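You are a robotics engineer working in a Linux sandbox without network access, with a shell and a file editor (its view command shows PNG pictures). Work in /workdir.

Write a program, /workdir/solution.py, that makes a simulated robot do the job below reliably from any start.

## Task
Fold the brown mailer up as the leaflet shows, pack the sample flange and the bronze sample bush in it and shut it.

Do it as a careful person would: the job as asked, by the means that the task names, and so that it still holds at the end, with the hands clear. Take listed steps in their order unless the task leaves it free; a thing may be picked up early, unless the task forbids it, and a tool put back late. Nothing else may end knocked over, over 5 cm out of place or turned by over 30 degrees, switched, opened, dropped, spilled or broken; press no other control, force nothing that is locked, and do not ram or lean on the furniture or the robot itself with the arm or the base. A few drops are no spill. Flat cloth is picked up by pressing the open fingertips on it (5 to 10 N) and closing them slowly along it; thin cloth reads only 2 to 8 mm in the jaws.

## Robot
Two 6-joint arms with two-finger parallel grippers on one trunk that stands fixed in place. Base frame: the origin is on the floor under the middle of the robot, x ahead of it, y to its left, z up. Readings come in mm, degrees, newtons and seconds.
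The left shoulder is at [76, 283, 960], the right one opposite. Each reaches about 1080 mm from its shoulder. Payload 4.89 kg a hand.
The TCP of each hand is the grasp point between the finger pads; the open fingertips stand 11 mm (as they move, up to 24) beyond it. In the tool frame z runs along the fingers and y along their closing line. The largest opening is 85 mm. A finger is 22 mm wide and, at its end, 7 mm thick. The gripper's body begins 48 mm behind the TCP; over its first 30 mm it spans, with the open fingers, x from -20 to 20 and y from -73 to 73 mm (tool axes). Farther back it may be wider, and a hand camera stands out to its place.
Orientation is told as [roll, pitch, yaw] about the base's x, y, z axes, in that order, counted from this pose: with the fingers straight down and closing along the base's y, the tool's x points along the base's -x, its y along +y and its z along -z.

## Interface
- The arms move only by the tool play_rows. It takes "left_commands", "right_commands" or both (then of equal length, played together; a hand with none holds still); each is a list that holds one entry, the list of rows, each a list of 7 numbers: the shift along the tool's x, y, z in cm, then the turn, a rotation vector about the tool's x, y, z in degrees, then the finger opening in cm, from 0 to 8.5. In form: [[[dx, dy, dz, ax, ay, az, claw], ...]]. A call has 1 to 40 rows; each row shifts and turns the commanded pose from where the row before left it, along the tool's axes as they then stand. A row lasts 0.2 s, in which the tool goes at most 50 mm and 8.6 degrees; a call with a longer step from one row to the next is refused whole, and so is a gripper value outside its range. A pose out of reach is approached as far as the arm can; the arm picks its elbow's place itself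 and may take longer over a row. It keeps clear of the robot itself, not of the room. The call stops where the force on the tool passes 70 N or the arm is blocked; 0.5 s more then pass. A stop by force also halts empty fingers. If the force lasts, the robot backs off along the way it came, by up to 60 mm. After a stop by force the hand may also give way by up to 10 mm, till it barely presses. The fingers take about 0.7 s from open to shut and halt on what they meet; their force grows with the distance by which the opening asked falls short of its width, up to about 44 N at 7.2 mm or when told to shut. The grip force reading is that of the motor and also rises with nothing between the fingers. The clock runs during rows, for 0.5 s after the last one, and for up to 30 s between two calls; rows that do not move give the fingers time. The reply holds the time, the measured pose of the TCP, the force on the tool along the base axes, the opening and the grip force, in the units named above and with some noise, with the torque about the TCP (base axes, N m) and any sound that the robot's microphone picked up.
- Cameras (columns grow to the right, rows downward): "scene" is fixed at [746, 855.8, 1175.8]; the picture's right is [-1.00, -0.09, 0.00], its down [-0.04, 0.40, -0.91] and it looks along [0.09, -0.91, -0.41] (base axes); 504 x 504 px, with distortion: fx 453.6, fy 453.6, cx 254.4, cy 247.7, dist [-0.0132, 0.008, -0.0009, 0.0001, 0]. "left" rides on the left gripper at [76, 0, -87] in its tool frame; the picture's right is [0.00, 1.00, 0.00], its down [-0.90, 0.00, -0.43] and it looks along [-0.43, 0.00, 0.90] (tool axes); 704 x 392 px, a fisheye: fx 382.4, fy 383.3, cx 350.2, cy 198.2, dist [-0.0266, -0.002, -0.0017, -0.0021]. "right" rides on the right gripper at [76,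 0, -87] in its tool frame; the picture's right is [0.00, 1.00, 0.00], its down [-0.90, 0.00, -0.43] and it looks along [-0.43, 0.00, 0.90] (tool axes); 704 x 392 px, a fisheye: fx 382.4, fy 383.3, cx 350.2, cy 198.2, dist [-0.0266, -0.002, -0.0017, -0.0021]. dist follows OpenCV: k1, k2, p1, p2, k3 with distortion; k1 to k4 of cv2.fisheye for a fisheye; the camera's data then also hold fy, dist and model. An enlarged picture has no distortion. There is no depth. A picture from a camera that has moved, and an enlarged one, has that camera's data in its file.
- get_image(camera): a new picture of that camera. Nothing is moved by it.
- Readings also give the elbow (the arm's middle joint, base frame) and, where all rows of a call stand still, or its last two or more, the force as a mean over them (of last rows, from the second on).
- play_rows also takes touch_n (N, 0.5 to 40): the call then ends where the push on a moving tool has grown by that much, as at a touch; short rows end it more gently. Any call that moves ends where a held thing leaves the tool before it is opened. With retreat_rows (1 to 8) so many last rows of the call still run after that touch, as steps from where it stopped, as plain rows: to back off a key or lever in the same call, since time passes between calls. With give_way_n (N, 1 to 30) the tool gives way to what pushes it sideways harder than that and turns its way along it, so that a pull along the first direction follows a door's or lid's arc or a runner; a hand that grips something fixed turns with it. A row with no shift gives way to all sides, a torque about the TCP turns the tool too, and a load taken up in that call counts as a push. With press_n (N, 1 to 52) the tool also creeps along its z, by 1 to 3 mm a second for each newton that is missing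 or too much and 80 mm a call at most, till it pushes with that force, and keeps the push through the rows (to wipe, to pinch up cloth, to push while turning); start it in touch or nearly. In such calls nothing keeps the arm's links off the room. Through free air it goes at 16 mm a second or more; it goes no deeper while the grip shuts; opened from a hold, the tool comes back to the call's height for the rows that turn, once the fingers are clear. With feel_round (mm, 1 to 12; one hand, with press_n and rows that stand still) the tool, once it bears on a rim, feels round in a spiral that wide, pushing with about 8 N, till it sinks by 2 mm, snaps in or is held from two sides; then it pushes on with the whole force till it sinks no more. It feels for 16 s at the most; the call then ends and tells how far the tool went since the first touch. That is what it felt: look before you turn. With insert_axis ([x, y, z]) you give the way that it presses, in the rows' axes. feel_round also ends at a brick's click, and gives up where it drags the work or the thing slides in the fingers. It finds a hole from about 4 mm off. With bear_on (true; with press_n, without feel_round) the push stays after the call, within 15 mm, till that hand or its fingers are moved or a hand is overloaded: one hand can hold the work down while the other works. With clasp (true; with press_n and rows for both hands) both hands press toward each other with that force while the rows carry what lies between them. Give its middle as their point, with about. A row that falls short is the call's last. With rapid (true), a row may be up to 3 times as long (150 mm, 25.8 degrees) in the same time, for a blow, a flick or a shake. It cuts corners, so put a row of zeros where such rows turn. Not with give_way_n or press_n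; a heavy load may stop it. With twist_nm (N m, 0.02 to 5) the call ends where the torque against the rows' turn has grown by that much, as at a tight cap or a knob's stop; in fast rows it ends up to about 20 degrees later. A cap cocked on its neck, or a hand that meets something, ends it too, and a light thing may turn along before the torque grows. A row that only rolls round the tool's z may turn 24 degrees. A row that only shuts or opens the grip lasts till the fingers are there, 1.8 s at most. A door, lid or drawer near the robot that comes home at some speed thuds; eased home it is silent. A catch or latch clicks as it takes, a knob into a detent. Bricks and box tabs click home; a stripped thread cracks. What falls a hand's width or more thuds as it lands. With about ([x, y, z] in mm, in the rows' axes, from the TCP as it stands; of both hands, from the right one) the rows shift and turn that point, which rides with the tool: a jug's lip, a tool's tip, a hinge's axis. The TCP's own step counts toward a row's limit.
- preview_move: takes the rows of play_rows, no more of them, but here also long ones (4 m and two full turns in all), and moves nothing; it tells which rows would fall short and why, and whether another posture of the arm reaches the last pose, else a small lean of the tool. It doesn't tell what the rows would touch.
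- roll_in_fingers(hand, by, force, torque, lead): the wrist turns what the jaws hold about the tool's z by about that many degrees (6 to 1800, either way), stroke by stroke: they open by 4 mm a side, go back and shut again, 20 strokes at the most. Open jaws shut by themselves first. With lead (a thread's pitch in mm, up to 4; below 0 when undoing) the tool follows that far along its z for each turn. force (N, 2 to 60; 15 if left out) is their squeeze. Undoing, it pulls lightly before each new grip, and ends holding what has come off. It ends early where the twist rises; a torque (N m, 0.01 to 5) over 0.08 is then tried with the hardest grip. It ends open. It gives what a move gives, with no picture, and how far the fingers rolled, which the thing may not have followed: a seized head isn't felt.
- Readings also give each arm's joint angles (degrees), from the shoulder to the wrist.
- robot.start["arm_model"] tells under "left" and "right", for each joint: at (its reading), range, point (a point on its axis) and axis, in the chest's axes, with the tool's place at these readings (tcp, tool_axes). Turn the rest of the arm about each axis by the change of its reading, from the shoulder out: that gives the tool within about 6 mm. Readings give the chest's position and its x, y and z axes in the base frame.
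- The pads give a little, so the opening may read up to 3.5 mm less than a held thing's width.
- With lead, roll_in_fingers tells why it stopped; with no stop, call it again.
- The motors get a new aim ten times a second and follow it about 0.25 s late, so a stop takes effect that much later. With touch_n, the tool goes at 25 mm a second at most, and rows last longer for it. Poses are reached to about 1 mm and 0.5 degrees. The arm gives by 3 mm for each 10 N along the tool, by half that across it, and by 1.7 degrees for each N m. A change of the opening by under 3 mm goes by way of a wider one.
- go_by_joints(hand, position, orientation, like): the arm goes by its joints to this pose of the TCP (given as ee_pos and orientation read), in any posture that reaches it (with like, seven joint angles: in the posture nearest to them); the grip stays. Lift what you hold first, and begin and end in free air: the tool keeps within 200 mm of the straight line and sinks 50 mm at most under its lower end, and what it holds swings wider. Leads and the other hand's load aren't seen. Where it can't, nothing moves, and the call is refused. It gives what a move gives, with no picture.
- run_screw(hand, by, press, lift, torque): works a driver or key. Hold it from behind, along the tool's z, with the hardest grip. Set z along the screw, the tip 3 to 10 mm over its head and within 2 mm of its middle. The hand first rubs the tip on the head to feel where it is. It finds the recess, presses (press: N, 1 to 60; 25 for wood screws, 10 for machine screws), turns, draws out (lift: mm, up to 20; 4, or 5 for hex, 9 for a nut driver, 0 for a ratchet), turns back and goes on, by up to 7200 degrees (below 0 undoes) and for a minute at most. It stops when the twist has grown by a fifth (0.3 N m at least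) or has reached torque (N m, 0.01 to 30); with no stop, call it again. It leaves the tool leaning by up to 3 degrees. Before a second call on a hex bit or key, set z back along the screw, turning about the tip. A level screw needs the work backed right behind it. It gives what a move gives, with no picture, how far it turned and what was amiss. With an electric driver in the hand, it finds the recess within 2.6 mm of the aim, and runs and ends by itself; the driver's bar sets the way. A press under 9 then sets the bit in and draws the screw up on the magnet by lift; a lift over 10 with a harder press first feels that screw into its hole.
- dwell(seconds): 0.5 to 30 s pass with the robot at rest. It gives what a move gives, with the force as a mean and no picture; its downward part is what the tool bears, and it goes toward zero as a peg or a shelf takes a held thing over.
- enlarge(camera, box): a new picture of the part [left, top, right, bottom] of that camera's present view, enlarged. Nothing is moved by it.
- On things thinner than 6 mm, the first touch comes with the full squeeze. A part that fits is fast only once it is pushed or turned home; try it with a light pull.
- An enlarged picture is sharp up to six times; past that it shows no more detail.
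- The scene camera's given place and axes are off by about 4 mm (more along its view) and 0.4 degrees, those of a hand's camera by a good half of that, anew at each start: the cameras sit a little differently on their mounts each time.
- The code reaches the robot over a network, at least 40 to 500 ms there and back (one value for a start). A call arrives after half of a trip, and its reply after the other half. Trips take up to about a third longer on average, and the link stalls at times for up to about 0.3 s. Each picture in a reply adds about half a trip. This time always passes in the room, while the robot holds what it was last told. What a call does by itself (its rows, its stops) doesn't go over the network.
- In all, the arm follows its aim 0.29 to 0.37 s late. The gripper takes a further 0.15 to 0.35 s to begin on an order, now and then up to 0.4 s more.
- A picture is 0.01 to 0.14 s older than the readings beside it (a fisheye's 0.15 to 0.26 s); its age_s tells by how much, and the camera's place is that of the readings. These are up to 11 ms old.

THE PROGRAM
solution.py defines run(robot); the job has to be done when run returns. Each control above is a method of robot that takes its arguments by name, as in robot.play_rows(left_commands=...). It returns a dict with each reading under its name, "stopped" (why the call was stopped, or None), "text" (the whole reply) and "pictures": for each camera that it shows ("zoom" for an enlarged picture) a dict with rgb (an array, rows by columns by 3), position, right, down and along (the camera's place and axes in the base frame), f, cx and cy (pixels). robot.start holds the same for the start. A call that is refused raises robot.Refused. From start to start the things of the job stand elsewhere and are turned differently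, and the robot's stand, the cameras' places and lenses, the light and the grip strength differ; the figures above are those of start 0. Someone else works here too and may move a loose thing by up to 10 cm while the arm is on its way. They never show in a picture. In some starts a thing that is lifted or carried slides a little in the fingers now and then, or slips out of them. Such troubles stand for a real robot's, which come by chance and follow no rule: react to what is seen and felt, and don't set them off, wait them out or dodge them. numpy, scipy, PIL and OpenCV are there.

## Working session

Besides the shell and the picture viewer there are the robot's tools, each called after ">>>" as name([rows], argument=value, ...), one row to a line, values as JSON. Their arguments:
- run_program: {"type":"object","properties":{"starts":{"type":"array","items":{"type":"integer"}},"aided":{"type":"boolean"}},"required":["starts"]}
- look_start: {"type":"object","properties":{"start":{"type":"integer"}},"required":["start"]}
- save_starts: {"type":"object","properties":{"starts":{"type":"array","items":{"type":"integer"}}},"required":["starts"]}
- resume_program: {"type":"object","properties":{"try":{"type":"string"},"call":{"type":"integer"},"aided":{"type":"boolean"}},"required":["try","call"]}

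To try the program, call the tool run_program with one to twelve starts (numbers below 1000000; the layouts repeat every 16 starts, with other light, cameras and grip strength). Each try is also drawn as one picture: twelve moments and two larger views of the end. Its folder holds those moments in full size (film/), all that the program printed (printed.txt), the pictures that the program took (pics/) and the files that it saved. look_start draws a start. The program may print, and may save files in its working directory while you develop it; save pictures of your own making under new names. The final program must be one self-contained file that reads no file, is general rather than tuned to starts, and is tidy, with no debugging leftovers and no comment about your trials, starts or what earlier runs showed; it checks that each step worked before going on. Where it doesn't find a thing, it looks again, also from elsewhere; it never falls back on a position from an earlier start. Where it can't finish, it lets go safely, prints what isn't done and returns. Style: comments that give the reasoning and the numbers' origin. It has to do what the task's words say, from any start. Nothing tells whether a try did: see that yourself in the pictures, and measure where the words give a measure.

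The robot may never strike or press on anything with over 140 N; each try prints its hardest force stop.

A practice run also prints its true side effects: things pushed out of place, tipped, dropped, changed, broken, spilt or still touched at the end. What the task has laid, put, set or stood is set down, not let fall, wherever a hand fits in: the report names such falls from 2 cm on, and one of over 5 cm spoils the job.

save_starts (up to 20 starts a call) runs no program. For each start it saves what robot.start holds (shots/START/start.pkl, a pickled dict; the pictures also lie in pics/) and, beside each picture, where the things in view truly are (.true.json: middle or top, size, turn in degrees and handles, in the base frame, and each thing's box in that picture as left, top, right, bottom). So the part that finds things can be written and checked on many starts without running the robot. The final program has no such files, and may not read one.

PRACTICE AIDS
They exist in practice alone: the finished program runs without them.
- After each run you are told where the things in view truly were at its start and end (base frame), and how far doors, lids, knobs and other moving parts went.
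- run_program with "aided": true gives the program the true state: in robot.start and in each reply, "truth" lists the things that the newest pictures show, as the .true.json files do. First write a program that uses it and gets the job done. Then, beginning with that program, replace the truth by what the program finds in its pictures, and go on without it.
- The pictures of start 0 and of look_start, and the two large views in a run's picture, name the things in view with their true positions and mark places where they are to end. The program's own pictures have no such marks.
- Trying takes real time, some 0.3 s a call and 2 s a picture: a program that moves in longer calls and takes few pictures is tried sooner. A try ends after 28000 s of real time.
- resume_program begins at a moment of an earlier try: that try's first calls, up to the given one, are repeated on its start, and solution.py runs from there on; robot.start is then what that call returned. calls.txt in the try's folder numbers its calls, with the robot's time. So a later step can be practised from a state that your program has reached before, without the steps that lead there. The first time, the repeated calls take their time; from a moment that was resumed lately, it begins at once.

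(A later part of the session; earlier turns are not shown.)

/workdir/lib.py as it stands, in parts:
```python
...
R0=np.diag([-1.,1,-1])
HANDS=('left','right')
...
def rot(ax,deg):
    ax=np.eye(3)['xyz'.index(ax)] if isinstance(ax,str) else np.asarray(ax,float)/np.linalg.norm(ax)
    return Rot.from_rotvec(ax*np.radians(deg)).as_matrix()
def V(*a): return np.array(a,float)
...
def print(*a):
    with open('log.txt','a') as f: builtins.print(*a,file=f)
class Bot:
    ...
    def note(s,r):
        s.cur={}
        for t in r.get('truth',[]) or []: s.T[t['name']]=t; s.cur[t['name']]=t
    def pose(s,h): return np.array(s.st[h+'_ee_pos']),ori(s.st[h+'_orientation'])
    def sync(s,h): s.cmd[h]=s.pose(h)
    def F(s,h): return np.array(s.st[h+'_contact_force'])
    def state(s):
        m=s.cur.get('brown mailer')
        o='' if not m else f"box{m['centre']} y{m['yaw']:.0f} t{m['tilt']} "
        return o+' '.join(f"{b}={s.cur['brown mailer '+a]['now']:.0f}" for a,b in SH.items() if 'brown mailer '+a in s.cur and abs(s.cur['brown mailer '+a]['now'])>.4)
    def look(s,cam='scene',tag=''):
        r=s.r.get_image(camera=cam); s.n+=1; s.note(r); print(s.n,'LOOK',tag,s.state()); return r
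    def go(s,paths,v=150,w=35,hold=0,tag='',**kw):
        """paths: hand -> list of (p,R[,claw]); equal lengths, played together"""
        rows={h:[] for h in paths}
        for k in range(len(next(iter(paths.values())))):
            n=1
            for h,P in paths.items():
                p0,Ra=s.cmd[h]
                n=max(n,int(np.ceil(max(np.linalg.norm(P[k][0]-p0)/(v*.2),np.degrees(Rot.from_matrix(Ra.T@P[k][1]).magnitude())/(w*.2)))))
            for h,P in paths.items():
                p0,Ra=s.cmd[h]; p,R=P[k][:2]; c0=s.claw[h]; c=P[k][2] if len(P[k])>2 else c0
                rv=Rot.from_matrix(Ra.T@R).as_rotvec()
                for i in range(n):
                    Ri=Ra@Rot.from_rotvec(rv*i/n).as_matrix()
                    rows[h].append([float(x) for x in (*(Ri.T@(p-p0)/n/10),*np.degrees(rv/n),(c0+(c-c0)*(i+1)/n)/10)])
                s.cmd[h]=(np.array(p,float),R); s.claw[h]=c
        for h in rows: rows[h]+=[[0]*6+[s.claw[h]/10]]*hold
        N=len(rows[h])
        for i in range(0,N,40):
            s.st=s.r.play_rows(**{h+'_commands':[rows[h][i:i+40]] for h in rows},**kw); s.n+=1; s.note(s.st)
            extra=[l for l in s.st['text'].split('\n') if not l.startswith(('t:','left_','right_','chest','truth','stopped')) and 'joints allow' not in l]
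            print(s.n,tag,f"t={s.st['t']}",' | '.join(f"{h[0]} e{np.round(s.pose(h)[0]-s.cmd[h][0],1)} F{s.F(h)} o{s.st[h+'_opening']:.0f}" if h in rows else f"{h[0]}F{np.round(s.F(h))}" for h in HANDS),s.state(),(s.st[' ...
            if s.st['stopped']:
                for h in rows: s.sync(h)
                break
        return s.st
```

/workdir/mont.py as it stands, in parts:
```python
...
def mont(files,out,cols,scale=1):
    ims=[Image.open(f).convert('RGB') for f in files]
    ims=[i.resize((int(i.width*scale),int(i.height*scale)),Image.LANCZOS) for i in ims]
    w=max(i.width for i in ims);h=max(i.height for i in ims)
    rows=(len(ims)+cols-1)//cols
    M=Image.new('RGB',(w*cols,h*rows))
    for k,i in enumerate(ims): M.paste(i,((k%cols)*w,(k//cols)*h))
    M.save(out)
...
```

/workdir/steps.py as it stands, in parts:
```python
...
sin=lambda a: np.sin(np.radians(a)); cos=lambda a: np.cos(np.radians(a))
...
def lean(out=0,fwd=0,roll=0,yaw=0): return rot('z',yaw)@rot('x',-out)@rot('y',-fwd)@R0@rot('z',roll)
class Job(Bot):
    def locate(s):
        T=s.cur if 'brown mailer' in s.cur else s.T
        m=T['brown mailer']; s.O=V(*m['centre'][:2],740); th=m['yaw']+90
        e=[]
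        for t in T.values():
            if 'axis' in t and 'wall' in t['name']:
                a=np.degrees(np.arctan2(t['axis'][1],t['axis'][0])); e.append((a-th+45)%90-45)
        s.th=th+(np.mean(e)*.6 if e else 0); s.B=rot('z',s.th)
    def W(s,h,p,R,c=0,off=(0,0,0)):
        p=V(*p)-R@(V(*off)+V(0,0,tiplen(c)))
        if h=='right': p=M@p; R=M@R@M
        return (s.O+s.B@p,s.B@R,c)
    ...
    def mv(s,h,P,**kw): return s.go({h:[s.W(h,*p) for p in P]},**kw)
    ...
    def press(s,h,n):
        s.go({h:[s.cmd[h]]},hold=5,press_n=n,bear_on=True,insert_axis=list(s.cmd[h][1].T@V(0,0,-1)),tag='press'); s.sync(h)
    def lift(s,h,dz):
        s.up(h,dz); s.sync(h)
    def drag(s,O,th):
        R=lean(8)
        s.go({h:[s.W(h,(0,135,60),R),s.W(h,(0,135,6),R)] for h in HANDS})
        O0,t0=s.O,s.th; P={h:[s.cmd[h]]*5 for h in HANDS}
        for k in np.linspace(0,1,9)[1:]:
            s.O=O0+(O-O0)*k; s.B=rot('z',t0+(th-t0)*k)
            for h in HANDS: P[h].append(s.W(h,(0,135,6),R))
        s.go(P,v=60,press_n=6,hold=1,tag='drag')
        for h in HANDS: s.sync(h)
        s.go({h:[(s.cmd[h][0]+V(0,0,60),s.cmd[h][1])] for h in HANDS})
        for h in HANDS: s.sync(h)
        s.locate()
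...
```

```bash
cd /workdir && cat dev.py mont.py L; ls -d */ ; ls tries 2>/dev/null; ls runs 2>/dev/null
```

```text
import numpy as np, json, cv2
from PIL import Image
def load(path):
    c=json.load(open(path.replace('.png','.json')))
    for k in ('position','right','down','along'): c[k]=np.array(c[k])
    c['rgb']=np.array(Image.open(path).convert('RGB'))
    return c
def project(c,P):
    d=np.asarray(P,float)-c['position']
    x,y,z=d@c['right'],d@c['down'],d@c['along']
    m=c.get('model')
    if m=='fisheye':
        r=np.hypot(x,y)+1e-9; t=np.arctan2(r,z); k=c['dist']
        td=t*(1+k[0]*t**2+k[1]*t**4+k[2]*t**6+k[3]*t**8)
        td=np.where(t<1.3,td,10)
        a,b=x/r*td,y/r*td
    else:
        z=np.maximum(z,1e-3)
        a,b=x/z,y/z
        if m=='radial':
            k1,k2,p1,p2,k3=c['dist']; r2=a*a+b*b; s=1+k1*r2+k2*r2**2+k3*r2**3
            a,b=a*s+2*p1*a*b+p2*(r2+2*a*a), b*s+p1*(r2+2*b*b)+2*p2*a*b
    return np.stack([c['f']*a+c['cx'],c.get('fy',c['f'])*b+c['cy']],-1)
def rectify(c,o,th,ur,vr,s,z=743):
    # image: columns = -v (left at left), rows = -u (lid on top)
    u=np.arange(ur[1],ur[0],-1/s); v=np.arange(vr[1],vr[0],-1/s)
    U,V=np.meshgrid(u,v,indexing='ij'); t=np.radians(th)
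    P=np.stack([o[0]+U*np.cos(t)-V*np.sin(t),o[1]+U*np.sin(t)+V*np.cos(t),U*0+z],-1)
    q=project(c,P).astype(np.float32)
    return cv2.remap(c['rgb'],q[...,0],q[...,1],cv2.INTER_CUBIC)
import sys
from PIL import Image
def mont(files,out,cols,scale=1):
    ims=[Image.open(f).convert('RGB') for f in files]
    ims=[i.resize((int(i.width*scale),int(i.height*scale)),Image.LANCZOS) for i in ims]
    w=max(i.width for i in ims);h=max(i.height for i in ims)
    rows=(len(ims)+cols-1)//cols
    M=Image.new('RGB',(w*cols,h*rows))
    for k,i in enumerate(ims): M.paste(i,((k%cols)*w,(k//cols)*h))
    M.save(out)
if __name__=='__main__':
    mont(sys.argv[4:],sys.argv[1],int(sys.argv[2]),float(sys.argv[3]))
#!/bin/bash
d=$(ls -d /workdir/runs/* | tail -${1:-1} | head -1); echo $d; cat $d/log.txt | sed 's/  */ /g; s/\.0\([],]\)/\1/g'; tail -5 $d/printed.txt
__pycache__/
pics/
runs/
shots/
start0/
v/
002_start6
003_start11
004_start11
005_start11
006_start11
007_start11
008_start11
009_start11
010_start11
011_start11
012_start11
013_start11
```

```bash
cd /workdir && ./L; ls runs/013_start11 runs/013_start11/film runs/013_start11/pics | head -80; cat runs/013_start11/calls.txt | head -40
```

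```text
/workdir/runs/013_start11
1 LOOK box[713, -13, 741] y-89 t0 F=45
2 t=31.3 lF[-3. 2. 34.] | r e[ 0.9 0.7 -1.6] F[-0.6 -0.2 0.1] o0 box[713, -13, 741] y-89 t0 F=45 
3 touch t=33.2 lF[-4. 2. 33.] | r e[ 1.2 -0.3 4.4] F[-0.2 0.8 0.8] o0 box[713, -13, 741] y-89 t0 F=45 stopped in row 6 (right hand): the force on the tool changed by as muc 
z -0.8583350171993238
4 t=36.0 lF[-3. 3. 34.] | r e[0.8 7.6 0.2] F[ 1.4 -5.7 0.5] o0 box[713, -13, 741] y-89 t0 F=45 
234.00538310011996 76.63384801331449 -0.8033196120010295
5 under t=40.0 lF[-0. 4. 33.] | r e[-0.4 2.7 -0.7] F[-1.1 0.2 0.5] o0 box[717, -10, 741] y-86 t0 F=45 B=0 lid=-1 tk=1 
6 back1 t=43.2 lF[-2. 4. 34.] | r e[-0.9 -0.8 -2.1] F[0.7 0.1 0.4] o0 box[717, -10, 741] y-86 t0 F=45 B=0 lid=-1 
7 back1 t=46.1 lF[-3. 4. 36.] | r e[-1.2 2.7 -1.6] F[ 0.4 -0.3 -0.7] o0 box[717, -11, 741] y-86 t0 F=45 B=0 lid=-1 tk=1 
8 t=47.4 l e[ -0.9 2.1 -87.2] F[ 0.3 -0.5 -0.7] o85 | rF[ 0. 1. -1.] box[717, -11, 741] y-86 t0 F=45 B=0 lid=-1 tk=1 stopped in row 3 (left hand): the held thing left the tool; the comman 
9 t=51.5 l e[-0.3 -1.5 -0.4] F[1.2 0. 0.1] o70 | rF[-1. 0. 0.] box[717, -11, 741] y-86 t0 F=45 B=0 lid=-1 tk=1 
10 press t=54.2 l e[ 0.9 -1.6 -5.6] F[-2.8 -0.6 25.1] o73 | rF[-1. 0. 1.] box[717, -11, 742] y-86 t0 F=45 lt=-0 li=1 lid=-1 tk=1 
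11 back2 t=60.4 lF[-3. -1. 25.] | r e[-0.7 -1.2 -2.2] F[-0.2 -1. 0.2] o0 box[717, -11, 742] y-86 t0 F=45 lt=-0 li=1 
12 back2 t=64.4 lF[-4. -0. 25.] | r e[ 0. 0.1 -3.2] F[ 0.2 0.3 -0.5] o0 box[717, -11, 742] y-86 t0 F=45 lt=-1 li=1 
13 t=70.0 lF[-2. -2. 24.] | r e[-1.6 0.6 -4. ] F[ 0.2 -0.5 1.1] o0 box[717, -11, 742] y-86 t0 F=45 lt=-1 li=1 
14 front2 t=75.4 lF[-0. -3. 25.] | r e[-1.7 2. 7.2] F[-4.8 2. 16.4] o0 box[725, -9, 741] y-84 t0 F=143 lfe=-12 rfe=-12 lt=-1 li=1 
15 front2 t=80.7 lF[-2. -3. 26.] | r e[-1. -0.9 -2.9] F[-0.9 -0.3 -0.2] o0 box[725, -9, 742] y-84 t0 F=77 lfe=-2 rfe=-2 lt=-1 li=1 
16 t=85.4 lF[-2. -3. 23.] | r e[-0.1 0.7 -2.6] F[-0.4 0.5 0.5] o0 box[725, -9, 742] y-84 t0 F=77 lfe=-2 rfe=-2 lt=-1 li=1 
17 ear t=91.0 lF[-2. -3. 25.] | r e[-0.5 0.9 -1.3] F[ 0. 0.4 -0.5] o0 box[725, -9, 742] y-84 t0 F=71 lfe=-2 rfe=146 lt=-1 li=1 
18 ear free t=94.3 lF[-2. -4. 24.] | r e[-1.3 0.3 -1.5] F[0.5 0.3 0.3] o0 box[725, -9, 742] y-84 t0 F=70 lfe=-2 rfe=76 lt=-1 li=1 
19 t=96.6 lF[-2. -4. 24.] | r e[-0.4 2.4 -1.9] F[ 0.7 -0.3 -0.3] o0 box[725, -9, 742] y-84 t0 lfe=-2 rfe=76 lt=-1 li=1 
20 ear t=102.1 lF[-2. -2. 24.] | r e[-1.3 1.8 -1.6] F[ 0. -1.4 0.1] o0 box[724, -9, 742] y-84 t0 F=70 lfe=-2 rfe=76 lt=-1 li=1 
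21 ear free t=106.5 lF[-3. -2. 24.] | r e[ 1.5 1. -2.6] F[ 0.1 -0.4 -1.3] o0 box[724, -9, 742] y-84 t0 F=70 lfe=-2 rfe=76 lt=-1 li=1 
22 LOOK box[724, -9, 742] y-84 t0 F=70 lfe=-2 rfe=76 lt=-1 li=1
runs/013_start11:
calls.txt
film
film.png
log.txt
pics
printed.txt
solution.py

runs/013_start11/film:
00_0s.png
01_14s.png
02_22s.png
03_31s.png
04_40s.png
05_52s.png
06_60s.png
07_75s.png
08_81s.png
09_97s.png
10_102s.png
11_107s.png

runs/013_start11/pics:
014_scene.json
014_scene.png
046_scene.json
046_scene.png
047_zoom.json
047_zoom.png
1 3.4 s play_rows
2 7.1 s play_rows
3 8.3 s play_rows
4 10.0 s play_rows
5 12.0 s play_rows
6 14.0 s play_rows
7 16.8 s play_rows
8 22.0 s play_rows
9 24.4 s play_rows
10 24.5 s get_image
11 31.3 s play_rows
12 33.2 s play_rows
13 36.0 s play_rows
14 40.0 s play_rows
15 43.2 s play_rows
16 46.1 s play_rows
17 47.4 s play_rows
18 51.5 s play_rows
19 54.2 s play_rows
20 60.4 s play_rows
21 64.4 s play_rows
22 70.0 s play_rows
23 75.4 s play_rows
24 80.7 s play_rows
25 85.4 s play_rows
26 91.0 s play_rows
27 94.3 s play_rows
28 96.6 s play_rows
29 102.1 s play_rows
30 106.5 s play_rows
31 106.6 s get_image
32 106.7 s enlarge
```

View /workdir/start0/pics/000_scene.png

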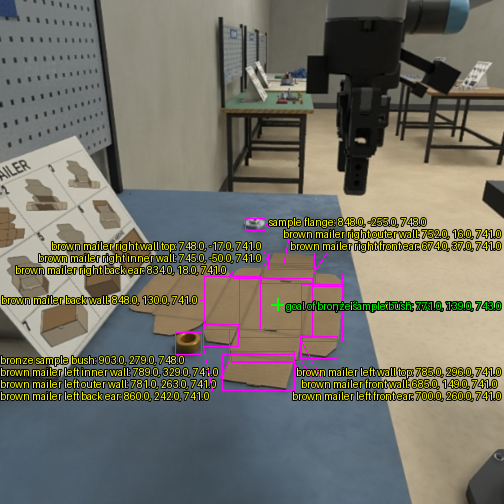

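View /workdir/runs/013_start11/film.png

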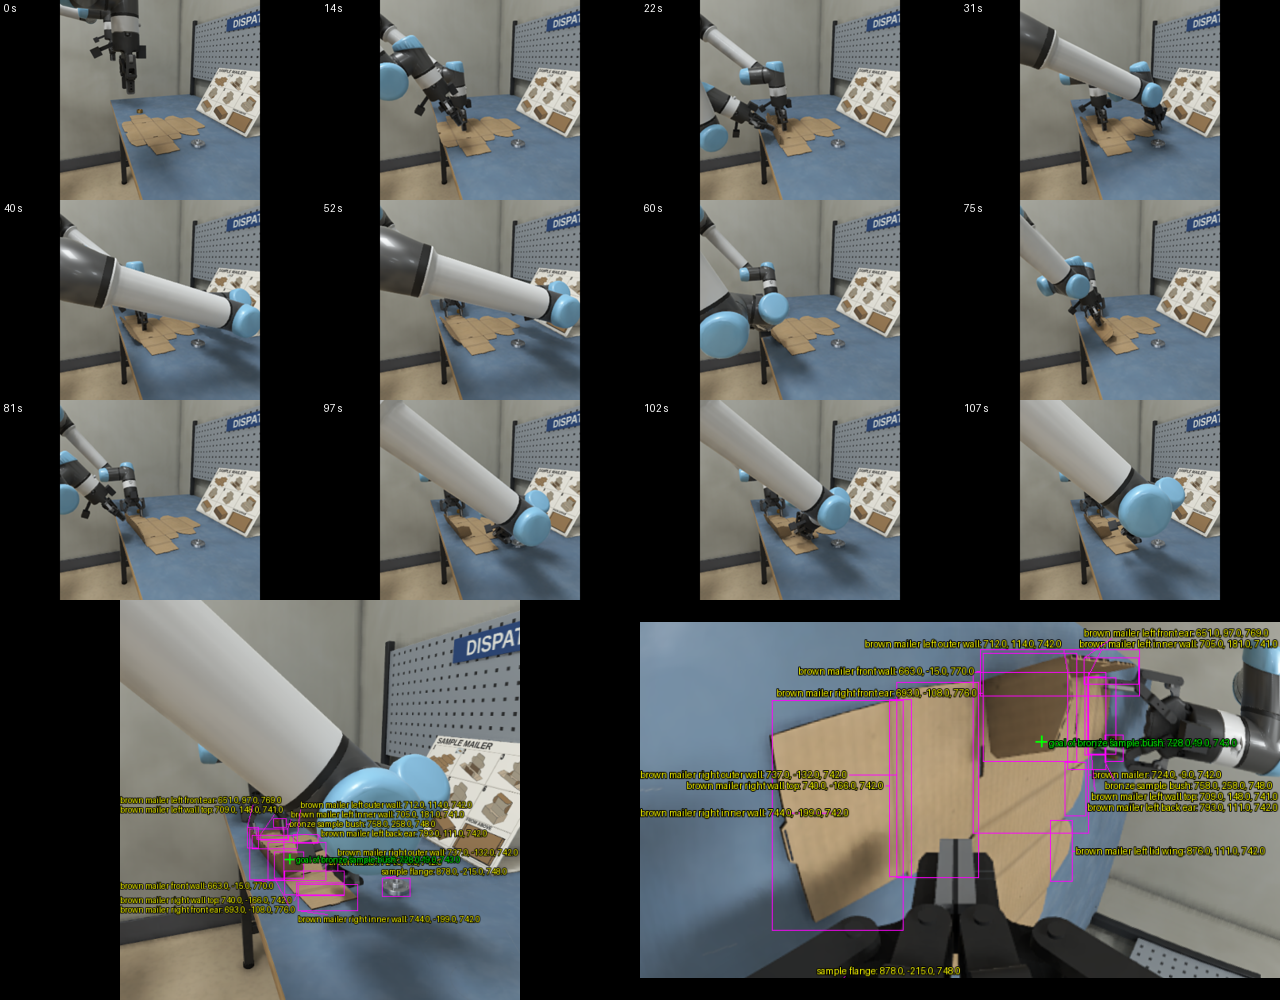

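View /workdir/runs/013_start11/pics/047_zoom.png

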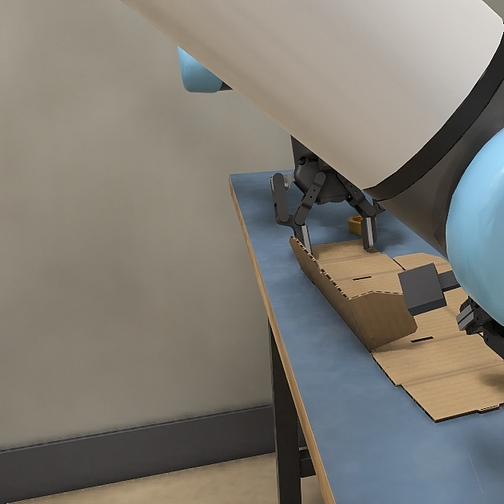

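```bash
cd /workdir && cat runs/011_start11/printed.txt | tail -8
python3 - <<'E'
import re
s=open('lib.py').read()
i=s.index("    def go(s")
s=s[:i]+'''    def go(s,paths,v=150,w=35,hold=0,tag='',sync=True,**kw):
        """paths: hand -> list of (p,R[,claw]); equal lengths, played together"""
        for h in paths:
            if sync and np.linalg.norm(s.F(h))<2.5: s.sync(h)
        way={h:[(*s.cmd[h],s.claw[h])] for h in paths}
        for k in range(len(next(iter(paths.values())))):
            n=1
            for h,P in paths.items():
                p0,Ra,_=way[h][-1]
                n=max(n,int(np.ceil(max(np.linalg.norm(P[k][0]-p0)/(v*.2),np.degrees(Rot.from_matrix(Ra.T@P[k][1]).magnitude())/(w*.2)))))
            for h,P in paths.items():
                p0,Ra,c0=way[h][-1]; p,R=P[k][:2]; c=P[k][2] if len(P[k])>2 else c0
                rv=Rot.from_matrix(Ra.T@R).as_rotvec()
                way[h]+=[(p0+(p-p0)*i/n,Ra@Rot.from_rotvec(rv*i/n).as_matrix(),c0+(c-c0)*i/n) for i in range(1,n+1)]
        for h in way: way[h]=way[h][1:]+[way[h][-1]]*hold
        N=len(way[h])
        for i in range(0,N,40):
            rows={}
            for h in way:
                rows[h]=[]
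                for p,R,c in way[h][i:i+40]:
                    p0,Ra=s.cmd[h]
                    rows[h].append([round(float(x),5) for x in (*(Ra.T@(p-p0)/10),*np.degrees(Rot.from_matrix(Ra.T@R).as_rotvec()),c/10)])
                    s.cmd[h]=(p,R); s.claw[h]=c
            s.st=s.r.play_rows(**{h+'_commands':[rows[h]] for h in rows},**kw); s.n+=1; s.note(s.st)
            extra=[l for l in s.st['text'].split('\\n') if not l.startswith(('t:','left_','right_','chest','truth','stopped')) and 'joints allow' not in l]
            f=lambda a,d=0: ','.join(f'{x:.{d}f}' for x in a)
            st=s.state().split(' '); ch=[x for x in st if x not in getattr(s,'was',[])]; s.was=st
            print(s.n,tag,f"t={s.st['t']:.0f}",' | '.join(f"{h[0]} e{f(s.pose(h)[0]-s.cmd[h][0])} F{f(s.F(h),1)} o{s.st[h+'_opening']:.0f}" if h in rows else f"{h[0]}F{f(s.F(h))}" for h in HANDS),' '.join(ch),(s.st['stopped'] or '')[:70],extra or '')
            if s.st['stopped']:
                for h in rows: s.sync(h)
                if 'held thing left' in s.st['stopped']:
                    k=min(N-1,i+int(re.search(r'row (\\d+)',s.st['stopped']).group(1)))
                    return s.go({h:way[h][k:] for h in way},v*1.05,min(42,w*1.05),tag=tag,**kw)
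                break
        return s.st
'''
s=s.replace("import numpy as np, json","import numpy as np, json, re").replace("""f"box{m['centre']} y""","""f"box{','.join(map(str,m['centre']))} y""").replace(" and abs(s.cur['brown mailer '+a]['now'])>.4","")
open('lib.py','w').write(s)
s=open('steps.py').read()
i=s.index("    def drag(s")
s=s[:i]+'''    def snap(s,pad=150):
        c=s.r.start['pictures'].get('scene') if not hasattr(s,'cam') else s.cam
        d=s.O+V(0,0,60)-V(*c['position']); z=d@V(*c['along'])
        x=c['cx']+c['f']*(d@V(*c['right']))/z; y=c['cy']+c['f']*(d@V(*c['down']))/z; r=pad*c['f']/z
        s.r.enlarge(camera='scene',box=[int(max(0,x-r)),int(max(0,y-r)),int(min(504,x+r)),int(min(504,y+r))]); s.n+=1
    def drag(s,O,th):
        R=lean(8)
        s.go({h:[s.W(h,(20,135,40),R),s.W(h,(20,135,6),R)] for h in HANDS})
        O0,t0=s.O,s.th; P={h:[s.cmd[h]]*5 for h in HANDS}
        for k in np.linspace(0,1,9)[1:]:
            s.O=O0+(O-O0)*k; s.B=rot('z',t0+(th-t0)*k)
            for h in HANDS: P[h].append(s.W(h,(20,135,6),R))
        s.go(P,v=60,press_n=6,hold=1,tag='drag')
        for h in HANDS: s.sync(h)
        s.go({h:[(s.cmd[h][0]+V(0,0,40),s.cmd[h][1])] for h in HANDS})
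        s.locate()
    def backp(s,t,v=56,gap=0):
        r=188; d=1.3+gap+11*sin(t)+max(0,cos(t))*12+max(0,-cos(t))*6
        return ((51.5+r*cos(t)+d*sin(t),v,1.3+r*sin(t)-d*cos(t)),lean(62),85,(0,42.5,0))
    def back(s,a='left',b='right',top=138):
        R=lean(0,58); off=(11,0,0); S=lean(62); o2=(0,42.5,0)
        s.go({a:[s.W(a,(-75,30,50),R,85,off),s.W(a,(-75,30,10),R,85,off)],b:[s.W(b,(236,150,70),S,85,o2),s.W(b,(236,105,30),S,85,o2)]})
        s.mv(a,[((-72,30,-15),R,85,off)],v=25,tag='seesaw'); s.snap(250)
        s.mv(b,[((236,100,16),S,85,o2),((236,56,16),S,85,o2)],v=80,tag='under')
        s.mv(a,[((-75,30,15),R,85,off),((-12,30,20),R,85,off),((-8,30,4),R,85,off)],v=50,tag='hold'); s.press(a,30); s.locate(); s.snap(250)
        s.mv(b,[s.backp(t) for t in np.linspace(10,top,20)],hold=2,tag='back'); s.snap(250)
        s.mv(b,[s.backp(t) for t in np.linspace(top,65,9)]+[s.backp(65,170)],tag='back')
        s.lift(a,30); s.locate()
    def hold(s,h):
        R=lean(0,6)
        s.mv(h,[((0,200,200),lean(20,6),85),((10,105,90),R,85),((16,105,6),R,85)]); s.press(h,32); s.locate()
    def frontp(s,t,v=15,gap=0):
        pitch=min(55,177-t); R=lean(0,pitch)
        r,back=(61.5,15) if t<35 else (46.5,0)
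        d=1.3+gap
        return ((-51.5-r*cos(t)-d*sin(t),v,1.3+r*sin(t)-d*cos(t)),R,0,(-11,0,-back))
    def front(s,h,top=140):
        s.mv(h,[((-140,30,30),lean(0,55)),((-135,30,-20),lean(0,55)),s.frontp(0,30,5)])
        s.mv(h,[s.frontp(t,30) for t in np.linspace(0,top,24)],v=50,hold=2,tag='front')
        s.mv(h,[s.frontp(t,30) for t in np.linspace(top,65,8)]+[((-100,60,60),lean(0,50))],tag='front'); s.locate()
    def ear(s,h,e,top=145):
        # e=+1 back, -1 front
        P=[]
        for t in [-35,*np.linspace(-15,top,20)]:
            yaw=-12*max(t,0)/150 if e>0 else 0
            R=lean(50,0,0,yaw); r=36
            c=V(e*(54-r*sin(t)),90.5+r*cos(t),24); n=V(e*cos(t),sin(t),0)
            k=np.clip((90-t)/15,-1,1)
            P.append((c+1.3*n,R,0,(e*11*k,-6,0)))
        s.mv(h,[((e*100,175,50),P[0][1]),((e*90,165,25),P[0][1]),P[0]])
        s.mv(h,P,v=50,hold=2,tag='ear')
        s.mv(h,P[-2:11:-1]+[((e*15,135,25),lean(50)),((0,175,40),lean(50))],v=100,tag='ear free'); s.locate()
    def sidep(s,g,b,r):
        return (93+62.5*cos(g)+6.2*cos(g+b/2)+r*cos(g+b)+1.3*sin(g+b), 1.3+62.5*sin(g)+6.2*sin(g+b/2)+r*sin(g+b)-1.3*cos(g+b))
    def side(s,h):
        u=-40; R=lean(25); o=(0,42.5,-14); o2=(0,42.5,0)
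        s.mv(h,[((u,235,50),R,85,o),((u,228,-4),R,85,o)])
        P=[((u,228,-4),R,85,o),((u,219,6),R,85,o)]+[((u,*s.sidep(0,b,58.5)),R,85,o) for b in range(15,66,10)]
        s.mv(h,P,v=30,tag='curl'); s.snap()
        s.mv(h,[((u,*s.sidep(0,b,46)),R,85,o2) for b in range(70,131,10)],v=50,tag='curl',sync=False)
        s.mv(h,[((u,*s.sidep(0,b,46)),R,85,o2) for b in range(120,59,-20)]+[((u,205,50),R,85,o2),((u,215,85),R,85,o2)],tag='let go'); s.locate()
        u=-8; R=lean(0,4); c=44; o=(0,-c/2-6,0)
        s.mv(h,[((u,205,85),R,c,o),((u,205,45),R,c,o)])
        s.mv(h,[((u,*s.sidep(g,b,46)),R,c,o) for g,b in ((0,65),(0,80),(3,95),(15,95),(30,95),(45,95),(60,95),(75,93),(88,92))],v=50,tag='raise'); s.snap()
        s.mv(h,[((u,96-c/2,z),R,c) for z in (60,24)],v=40,tag='down',sync=False); s.snap()
        s.mv(h,[((u,95-c/2,24),R,c) for c in (38,32,26,20,14)]+[((u,90,24),R,8),((u,90,24),R,0)],hold=5,tag='squeeze',sync=False); s.snap()
'''
open('steps.py','w').write(s)
E
cat > solution.py <<'E'
import sys; sys.path.insert(0,'/workdir')
from steps import *
def run(robot):
    s=Job(robot); s.locate()
    s.drag(V(639,0,740),0); s.drag(V(639,0,740),0)
    s.back()
    s.hold('right'); s.front('left')
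    s.ear('left',-1); s.ear('left',1); s.snap()
    s.side('left')
E
```

```text
(no output)
```

>>> run_program(starts=[11], aided=true)

```text
start 11: the program ran to its end; ended at 109 s after 41 calls; force stops 0; side effects: pk box is still touched; pk box right side is still touched; picture: runs/014_start11/film.png
truly, at the start (base frame, mm): brown mailer middle [740.0, -13.0, 741.0], turned -88.0 degrees; sample flange middle [878.0, -215.0, 748.0], turned -1.0 degrees; brown mailer inside top [744.0, -12.0, 743.0], turned -88.0 degrees; bronze sample bush middle [758.0, 258.0, 748.0], turned 38.0 degrees; brown mailer right front ear middle [664.0, -128.0, 741.0], turned to -0.0 degrees (shut 90.0, open 0.0); brown mailer right inner wall middle [747.0, -203.0, 741.0], turned to -0.0 degrees (shut 90.0, open 0.0); brown mailer right wall top middle [746.0, -170.0, 741.0], turned to -0.0 degrees (shut 90.0, open 0.0); brown mailer right outer wall middle [745.0, -136.0, 741.0], turned to -0.0 degrees (shut 90.0, open 0.0); brown mailer front wall middle [659.0, -16.0, 741.0], turned to 0.0 degrees (shut 90.0, open 0.0); brown mailer right back ear middle [825.0, -122.0, 741.0], turned to 0.0 degrees (shut 90.0, open 0.0); brown mailer left inner wall middle [733.0, 178.0, 741.0], turned to -0.0 degrees (shut 90.0, open 0.0); brown mailer left wall top middle [734.0, 145.0, 741.0], turned to -0.0 degrees (shut 90.0, open 0.0); brown mailer left front ear middle [656.0, 97.0, 741.0], turned to -0.0 degrees (shut 90.0, open 0.0); brown mailer left outer wall middle [736.0, 111.0, 741.0], turned to -0.0 degrees (shut 90.0, open 0.0); brown mailer back wall middle [822.0, -9.0, 741.0], turned to -0.0 degrees (shut 90.0, open 0.0); brown mailer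 right lid wing middle [907.0, -111.0, 741.0], turned to 0.0 degrees (shut 90.0, open 0.0)
truly, at the end (base frame, mm): brown mailer middle [645.0, 0.0, 741.0], turned -89.0 degrees; sample flange middle [878.0, -215.0, 748.0], turned -1.0 degrees; brown mailer inside top [649.0, 0.0, 743.0], turned -89.0 degrees; bronze sample bush middle [758.0, 258.0, 748.0], turned 38.0 degrees; brown mailer right outer wall middle [646.0, -124.0, 741.0], turned to -0.1 degrees (shut 90.0, open 0.0); brown mailer left front ear middle [601.0, 98.0, 776.0], turned to 65.6 degrees (shut 90.0, open 0.0); brown mailer right back ear middle [711.0, -112.0, 767.0], turned to 0.0 degrees (shut 90.0, open 0.0); brown mailer right wall top middle [646.0, -158.0, 741.0], turned to 0.9 degrees (shut 90.0, open 0.0); brown mailer left back ear middle [690.0, 97.0, 777.0], turned to 71.3 degrees (shut 90.0, open 0.0); brown mailer left outer wall middle [643.0, 124.0, 742.0], turned to 0.0 degrees (shut 90.0, open 0.0); brown mailer right front ear middle [583.0, -114.0, 768.0], turned to -1.1 degrees (shut 90.0, open 0.0); brown mailer left wall top middle [643.0, 157.0, 742.0], turned to 0.4 degrees (shut 90.0, open 0.0); brown mailer right inner wall middle [647.0, -191.0, 742.0], turned to -0.0 degrees (shut 90.0, open 0.0); brown mailer left inner wall middle [643.0, 177.0, 767.0], turned to 57.0 degrees (shut 90.0, open 0.0); brown mailer front wall middle [582.0, -1.0, 770.0], turned to 68.8 degrees (shut 90.0, open 0.0); brown mailer back wall middle [711.0, 0.0, 768.0], turned to 61.5 degrees (shut 90.0, open 0.0)
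truly, parts that move: brown mailer right front ear turns from 90 (shut) to 0 (open) degrees: -0 at the start, -3.9 to -0 on the way, -1.1 at the end; brown mailer right inner wall turns from 90 (shut) to 0 (open) degrees: -0 at the start, -0 to -0 on the way, -0 at the end; brown mailer right wall top turns from 90 (shut) to 0 (open) degrees: -0 at the start, -0 to 0.9 on the way, 0.9 at the end; brown mailer right outer wall turns from 90 (shut) to 0 (open) degrees: -0 at the start, -0.1 to -0 on the way, -0.1 at the end; brown mailer front wall turns from 90 (shut) to 0 (open) degrees: 0 at the start, -3.2 to 136.7 on the way, 68.8 at the end; brown mailer right back ear turns from 90 (shut) to 0 (open) degrees: 0 at the start, 0 to 0 on the way, 0 at the end; brown mailer left inner wall turns from 90 (shut) to 0 (open) degrees: -0 at the start, -0 to 114.7 on the way, 57 at the end; brown mailer left wall top turns from 90 (shut) to 0 (open) degrees: -0 at the start, -0 to 11.4 on the way, 0.4 at the end
```

```bash
cd /workdir && ./L
```

```text
/workdir/runs/014_start11
1 t=4 l e0,-0,0 F0.4,-0.1,0.2 o0 | r e-1,1,-0 F0.2,0.4,-0.2 o0 box740,-13,741.0 y-88 t0 lfe=-0 rfe=-0 lbe=0 rbe=0 lo=-0 lt=-0 li=-0 ro=-0 rt=-0 ri=-0 lw=0 rw=0 
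2 drag t=9 l e1,-1,-3 F1.8,0.2,5.6 o0 | r e2,1,-3 F1.4,-1.1,4.1 o0 box661,-2,741.0 y-89 F=0 B=0 lfe=0 rfe=0 lt=0 rt=0 
3 t=10 l e-0,1,-3 F0.7,0.1,0.4 o0 | r e-0,0,-2 F0.6,-0.2,0.9 o0 box660,-2,742.0 lo=0 
4 t=11 l e-0,-0,0 F0.3,-0.1,-0.1 o0 | r e1,-1,-0 F0.5,1.1,-0.6 o0 lw=0 rw=0 
5 drag t=15 l e1,-1,-3 F1.9,2.3,4.4 o0 | r e0,1,-3 F1,-0.6,6.6 o0 box643,0,741.0 y-90 lo=-0 
6 t=16 l e-1,-0,-3 F0.1,0.1,0.1 o0 | r e0,-0,-2 F0.1,-0.1,-0.4 o0 box642,0,742.0 
7 t=19 l e-1,1,0 F-0.7,0.3,0.5 o85 | r e0,-0,-1 F0.6,0,0.3 o85 F=0 B=0 lid=0 tk=0 
8 seesaw t=21 l e-0,-1,0 F-0.3,0.2,2.0 o85 | rF-1,0,0 box638,0,754.0 t23 F=-2 B=-3 lbe=0 lo=0 ro=0 lid=-1 tk=-0 
10 under t=23 lF-1,-1,1 | r e-1,1,0 F0.4,0.8,0.6 o85 box638,1,753.0 y-89 t22 F=-3 B=-4 lid=-3 lw=0 tk=-1 
11 hold t=26 l e2,0,0 F-0.4,0.3,3.8 o85 | rF0,-0,-1 box641,1,743.0 t3 F=-2 B=3 li=-0 ro=-0 lid=2 
12 press t=28 l e2,1,-2 F-0.4,2.3,28.2 o86 | rF1,0,-1 box641,1,741.0 t0 B=6 ro=0 lid=4 
14 back t=34 lF-2,2,30 | r e-0,0,2 F3,0.3,1.6 o85 box641,0,741.0 B=130 rbe=0 lid=9 lw=0 tk=9 
16 back t=39 lF-0,2,32 | r e1,1,-1 F0.1,0.1,-0.8 o85 B=65 rfe=0 lid=1 
17 t=40 l e1,-1,-14 F0.4,0.2,-0.5 o85 | rF-0,-0,0 tk=2 
18 t=45 lF0,-0,-0 | r e-2,-2,0 F-0.4,-0.2,0.1 o85 rfe=0 rt=0 ri=-0 
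19 press t=47 lF-0,0,0 | r e0,-0,-3 F-6.8,-3.9,31.1 o86 box642,1,741.0 F=-1 ro=-0 rt=1 
20 t=50 l e-2,2,2 F0.5,0.3,-0.2 o0 | rF-9,-2,32 lt=0 
21 front t=56 l e1,-2,1 F-5.1,-0.3,3.2 o0 | rF-3,-2,30 box645,1,741.0 y-90 F=137 B=64 lfe=-4 rfe=-4 lbe=0 
22 front t=59 l e0,-1,-0 F-0.6,-0.1,-0.7 o0 | rF-5,-3,32 F=72 lfe=-1 rfe=-1 lid=1 
23 t=63 l e2,1,-0 F0.2,0,0.7 o0 | rF-4,-1,33 li=-0 
24 ear t=70 l e-0,-2,-1 F-0.3,1,-0.1 o0 | rF-3,-0,33 F=70 lfe=142 lbe=0 
25 ear free t=73 l e-0,-0,-0 F0.4,-0.5,-0.3 o0 | rF-4,-1,31 lfe=76 rw=0 
26 t=75 l e1,0,1 F0.2,-0.3,-0.9 o0 | rF-3,0,33 lw=0 
27 ear t=81 l e-1,-1,0 F-0.6,0.8,0.7 o0 | rF-3,-1,32 B=62 lfe=76 lbe=138 
28 ear free t=84 l e-0,1,1 F-0.4,-0.4,-0.2 o0 | rF-3,-1,31 lbe=71 rw=0 
30 t=86 l e4,5,9 F-2.4,14.1,19.8 o85 | rF-2,-1,31 lo=-0 li=0 
31 curl t=90 l e2,2,4 F1.5,4.2,10.7 o85 | rF-2,-5,32 box645,-1,741.0 y-89 lt=1 li=73 
33 curl t=93 l e1,-0,0 F-0.4,1.4,0.0 o85 | rF-2,-5,32 F=69 lo=7 lt=11 li=115 
34 let go t=95 l e-0,1,-0 F0,0.1,0.8 o85 | rF-2,-6,32 lo=1 lt=1 li=57 rw=0 
35 t=97 l e-0,-0,1 F-0.2,-0.4,0.4 o44 | rF-2,-5,32 
36 raise t=102 l e-0,0,-3 F-0.4,0,-0.4 o44 | rF-2,-4,32 box645,0,741.0 lbe=71 lo=-0 lw=0 
38 down t=105 l e0,-1,-2 F-0.2,-0.4,-0.6 o44 | rF-3,-4,32 lfe=67 lo=0 lt=0 
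40 squeeze t=109 l e-0,-0,-2 F-0.2,-0.3,1.2 o0 | rF-1,-4,32 lfe=66 
```

```bash
cd /workdir && cat > Z <<'E'
#!/bin/bash
d=$(ls -d /workdir/runs/* | tail -${3:-1} | head -1); python3 /workdir/mont.py /workdir/v/z.png ${1:-4} ${2:-0.75} $d/pics/*zoom.png; ls $d/pics/*zoom.png | wc -l
E
chmod +x Z; ./Z
```

```text
8
```

View /workdir/v/z.png

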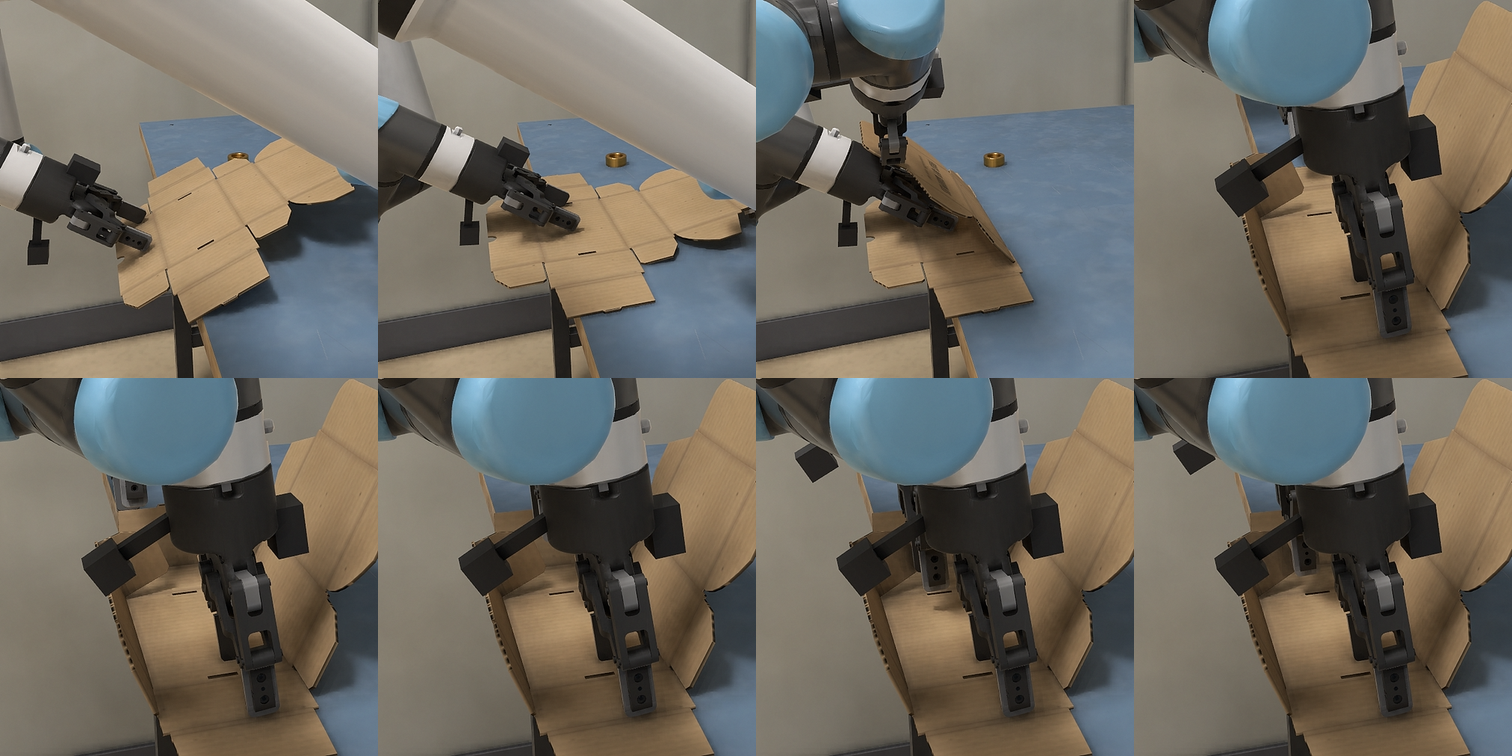

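```bash
cd /workdir
python3 - <<'E'
s=open('steps.py').read()
i=s.index("    def sidep(s")
s=s[:i]+'''    def sidep(s,g,b,r,gap=0):
        d=1.3+gap; r+=6.2
        return (93+62.5*cos(g)+r*cos(g+b)+d*sin(g+b), 1.3+62.5*sin(g)+r*sin(g+b)-d*cos(g+b))
    def feel_edge(s,h,y,x):
        R=R0
        s.go({h:[(V(x-30,y,800),R,0),(V(x-30,y,750),R,0)]},hold=1)
        s.go({h:[(V(x+10,y,750),R,0)]},v=8,touch_n=2,tag='edge')
        e=s.pose(h)[0][0]+11; print('edge',y,e)
        s.go({h:[(V(e-30,y,750),R,0),(V(e-30,y,820),R,0)]})
        return e
    def side(s,h):
        sg=1 if h=='left' else -1
        u=s.edge-18-(s.O+s.B@V(0,sg*215,0))[0]; c=45; o=(0,c/2,0); print('u',u)
        R=lean(45,10)
        s.mv(h,[((u,240,50),R,c,o),((u,232,5),R,c,o),((u,222,-12),R,c,o),((u,203,-26),R,c,o)])
        P=[((np.interp(g,[20,70],[u,-15]),*s.sidep(g,b,r,gap)),lean(t,np.interp(g,[20,70],[10,4])),c,o) for g,b,r,gap,t in
           ((5,0,41,16,45),(15,0,40,11,45),(30,0,37,6,45),(45,0,33,0,45),(60,0,28,0,40),(75,0,26,0,30),(92,0,26,0,20),(93,20,26,0,15),(93,40,26,0,15),(93,60,26,0,15),(92,80,26,0,15))]
        s.mv(h,P[:7],v=70,tag='raise'); s.snap()
        s.mv(h,P[7:],v=40,tag='top',sync=False); s.snap()
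        s.mv(h,[((-15,80,110),lean(15,4),c,o),((-15,150,140),lean(20,4),c,o)],tag='let go'); s.locate()
        u=-8; c=36; o=(0,-c/2-3,0)
        s.mv(h,[((u,175,135),lean(25,4),c,o),((u,160,85),lean(25,4),c,o)])
        s.mv(h,[((u,*s.sidep(g,b,28,gap)),lean(t,4),c,o) for g,b,gap,t in ((50,45,5,25),(60,50,4,20),(72,55,3,12),(85,60,2,5),(91,70,1,0),(91,88,0,0))],v=50,tag='over'); s.snap()
        s.mv(h,[((u,96-c/2,z),lean(0,4),c) for z in (55,45)],v=40,tag='down',sync=False)
        s.mv(h,[((u,96-c/2,z),lean(0,4),c) for z in (24,)],v=40,tag='down',sync=False); s.snap()
        s.mv(h,[((u,95-c/2,24),lean(0,4),c) for c in (32,26,20,14)],hold=3,tag='squeeze',sync=False)
        s.mv(h,[((u,90,24),lean(0,4),8),((u,90,24),lean(0,4),0)],hold=5,tag='squeeze',sync=False); s.snap()
'''
s=s.replace("R=lean(0,58); off","R=lean(0,63); off").replace("((-12,30,20),R,85,off),((-8,30,4),R,85,off)","((-16,30,14),R,85,off),((s.edge+8-s.O[0],30,5),R,85,off)")
open('steps.py','w').write(s)
E
cat > solution.py <<'E'
import sys; sys.path.insert(0,'/workdir')
from steps import *
def run(robot):
    s=Job(robot); s.locate()
    s.edge=(s.feel_edge('left',220,610)+s.feel_edge('right',-220,610))/2
    s.drag(V(s.edge+18,0,740),0); s.drag(V(s.edge+18,0,740),0)
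    s.back()
    s.hold('right'); s.front('left')
    s.ear('left',-1); s.ear('left',1); s.look()
    s.side('left')
E
```

```text
(no output)
```

>>> run_program(starts=[11], aided=true)

```text
start 11: the program ran to its end; ended at 120 s after 50 calls; force stops 0; side effects: pk box is still touched; pk box right side is still touched; pk box left side is still touched; pk box left inner is still touched; picture: runs/015_start11/film.png
truly, at the start (base frame, mm): brown mailer middle [740.0, -13.0, 741.0], turned -88.0 degrees; sample flange middle [878.0, -215.0, 748.0], turned -1.0 degrees; brown mailer inside top [744.0, -12.0, 743.0], turned -88.0 degrees; bronze sample bush middle [758.0, 258.0, 748.0], turned 38.0 degrees; brown mailer right front ear middle [664.0, -128.0, 741.0], turned to -0.0 degrees (shut 90.0, open 0.0); brown mailer right inner wall middle [747.0, -203.0, 741.0], turned to -0.0 degrees (shut 90.0, open 0.0); brown mailer right wall top middle [746.0, -170.0, 741.0], turned to -0.0 degrees (shut 90.0, open 0.0); brown mailer right outer wall middle [745.0, -136.0, 741.0], turned to -0.0 degrees (shut 90.0, open 0.0); brown mailer front wall middle [659.0, -16.0, 741.0], turned to 0.0 degrees (shut 90.0, open 0.0); brown mailer right back ear middle [825.0, -122.0, 741.0], turned to 0.0 degrees (shut 90.0, open 0.0); brown mailer left inner wall middle [733.0, 178.0, 741.0], turned to -0.0 degrees (shut 90.0, open 0.0); brown mailer left wall top middle [734.0, 145.0, 741.0], turned to -0.0 degrees (shut 90.0, open 0.0); brown mailer left front ear middle [656.0, 97.0, 741.0], turned to -0.0 degrees (shut 90.0, open 0.0); brown mailer left outer wall middle [736.0, 111.0, 741.0], turned to -0.0 degrees (shut 90.0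, open 0.0); brown mailer back wall middle [822.0, -9.0, 741.0], turned to -0.0 degrees (shut 90.0, open 0.0); brown mailer right lid wing middle [907.0, -111.0, 741.0], turned to 0.0 degrees (shut 90.0, open 0.0)
truly, at the end (base frame, mm): brown mailer middle [604.0, -5.0, 741.0], turned -94.0 degrees; sample flange middle [878.0, -215.0, 748.0], turned -1.0 degrees; brown mailer inside top [608.0, -5.0, 743.0], turned -94.0 degrees; bronze sample bush middle [758.0, 258.0, 748.0], turned 38.0 degrees; brown mailer left wall top middle [604.0, 86.0, 803.0], turned to 72.8 degrees (shut 90.0, open 0.0); brown mailer left inner wall middle [606.0, 83.0, 775.0], turned to 107.7 degrees (shut 90.0, open 0.0); brown mailer left outer wall middle [607.0, 89.0, 772.0], turned to 89.1 degrees (shut 90.0, open 0.0); brown mailer right outer wall middle [596.0, -128.0, 740.0], turned to -0.1 degrees (shut 90.0, open 0.0); brown mailer right wall top middle [594.0, -162.0, 740.0], turned to 1.6 degrees (shut 90.0, open 0.0); brown mailer right back ear middle [673.0, -122.0, 761.0], turned to 0.0 degrees (shut 90.0, open 0.0); brown mailer left back ear middle [674.0, 81.0, 781.0], turned to 88.6 degrees (shut 90.0, open 0.0); brown mailer right inner wall middle [591.0, -195.0, 740.0], turned to -0.0 degrees (shut 90.0, open 0.0); brown mailer left front ear middle [532.0, 113.0, 732.0], turned to 0.0 degrees (shut 90.0, open 0.0); brown mailer right front ear middle [517.0, -112.0, 731.0], turned to 0.0 degrees (shut 90.0, open 0.0); brown mailer back wall middle [681.0, -10.0, 762.0], turned to 25.3 degrees (shut 90.0, open 0.0); brown mailer front wall middle [523.0, 1.0, 731.0], turned to -1.4 degrees (shut 90.0, open 0.0)
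truly, parts that move: brown mailer right front ear turns from 90 (shut) to 0 (open) degrees: -0 at the start, -0 to -0 on the way, 0 at the end; brown mailer right inner wall turns from 90 (shut) to 0 (open) degrees: -0 at the start, -0 to -0 on the way, -0 at the end; brown mailer right wall top turns from 90 (shut) to 0 (open) degrees: -0 at the start, -0 to 1.6 on the way, 1.6 at the end; brown mailer right outer wall turns from 90 (shut) to 0 (open) degrees: -0 at the start, -0.2 to 0.2 on the way, -0.1 at the end; brown mailer front wall turns from 90 (shut) to 0 (open) degrees: 0 at the start, -3 to 0 on the way, -1.4 at the end; brown mailer right back ear turns from 90 (shut) to 0 (open) degrees: 0 at the start, 0 to 0 on the way, 0 at the end; brown mailer left inner wall turns from 90 (shut) to 0 (open) degrees: -0 at the start, -0 to 107.7 on the way, 107.7 at the end; brown mailer left wall top turns from 90 (shut) to 0 (open) degrees: -0 at the start, -0 to 88.9 on the way, 72.8 at the end
```

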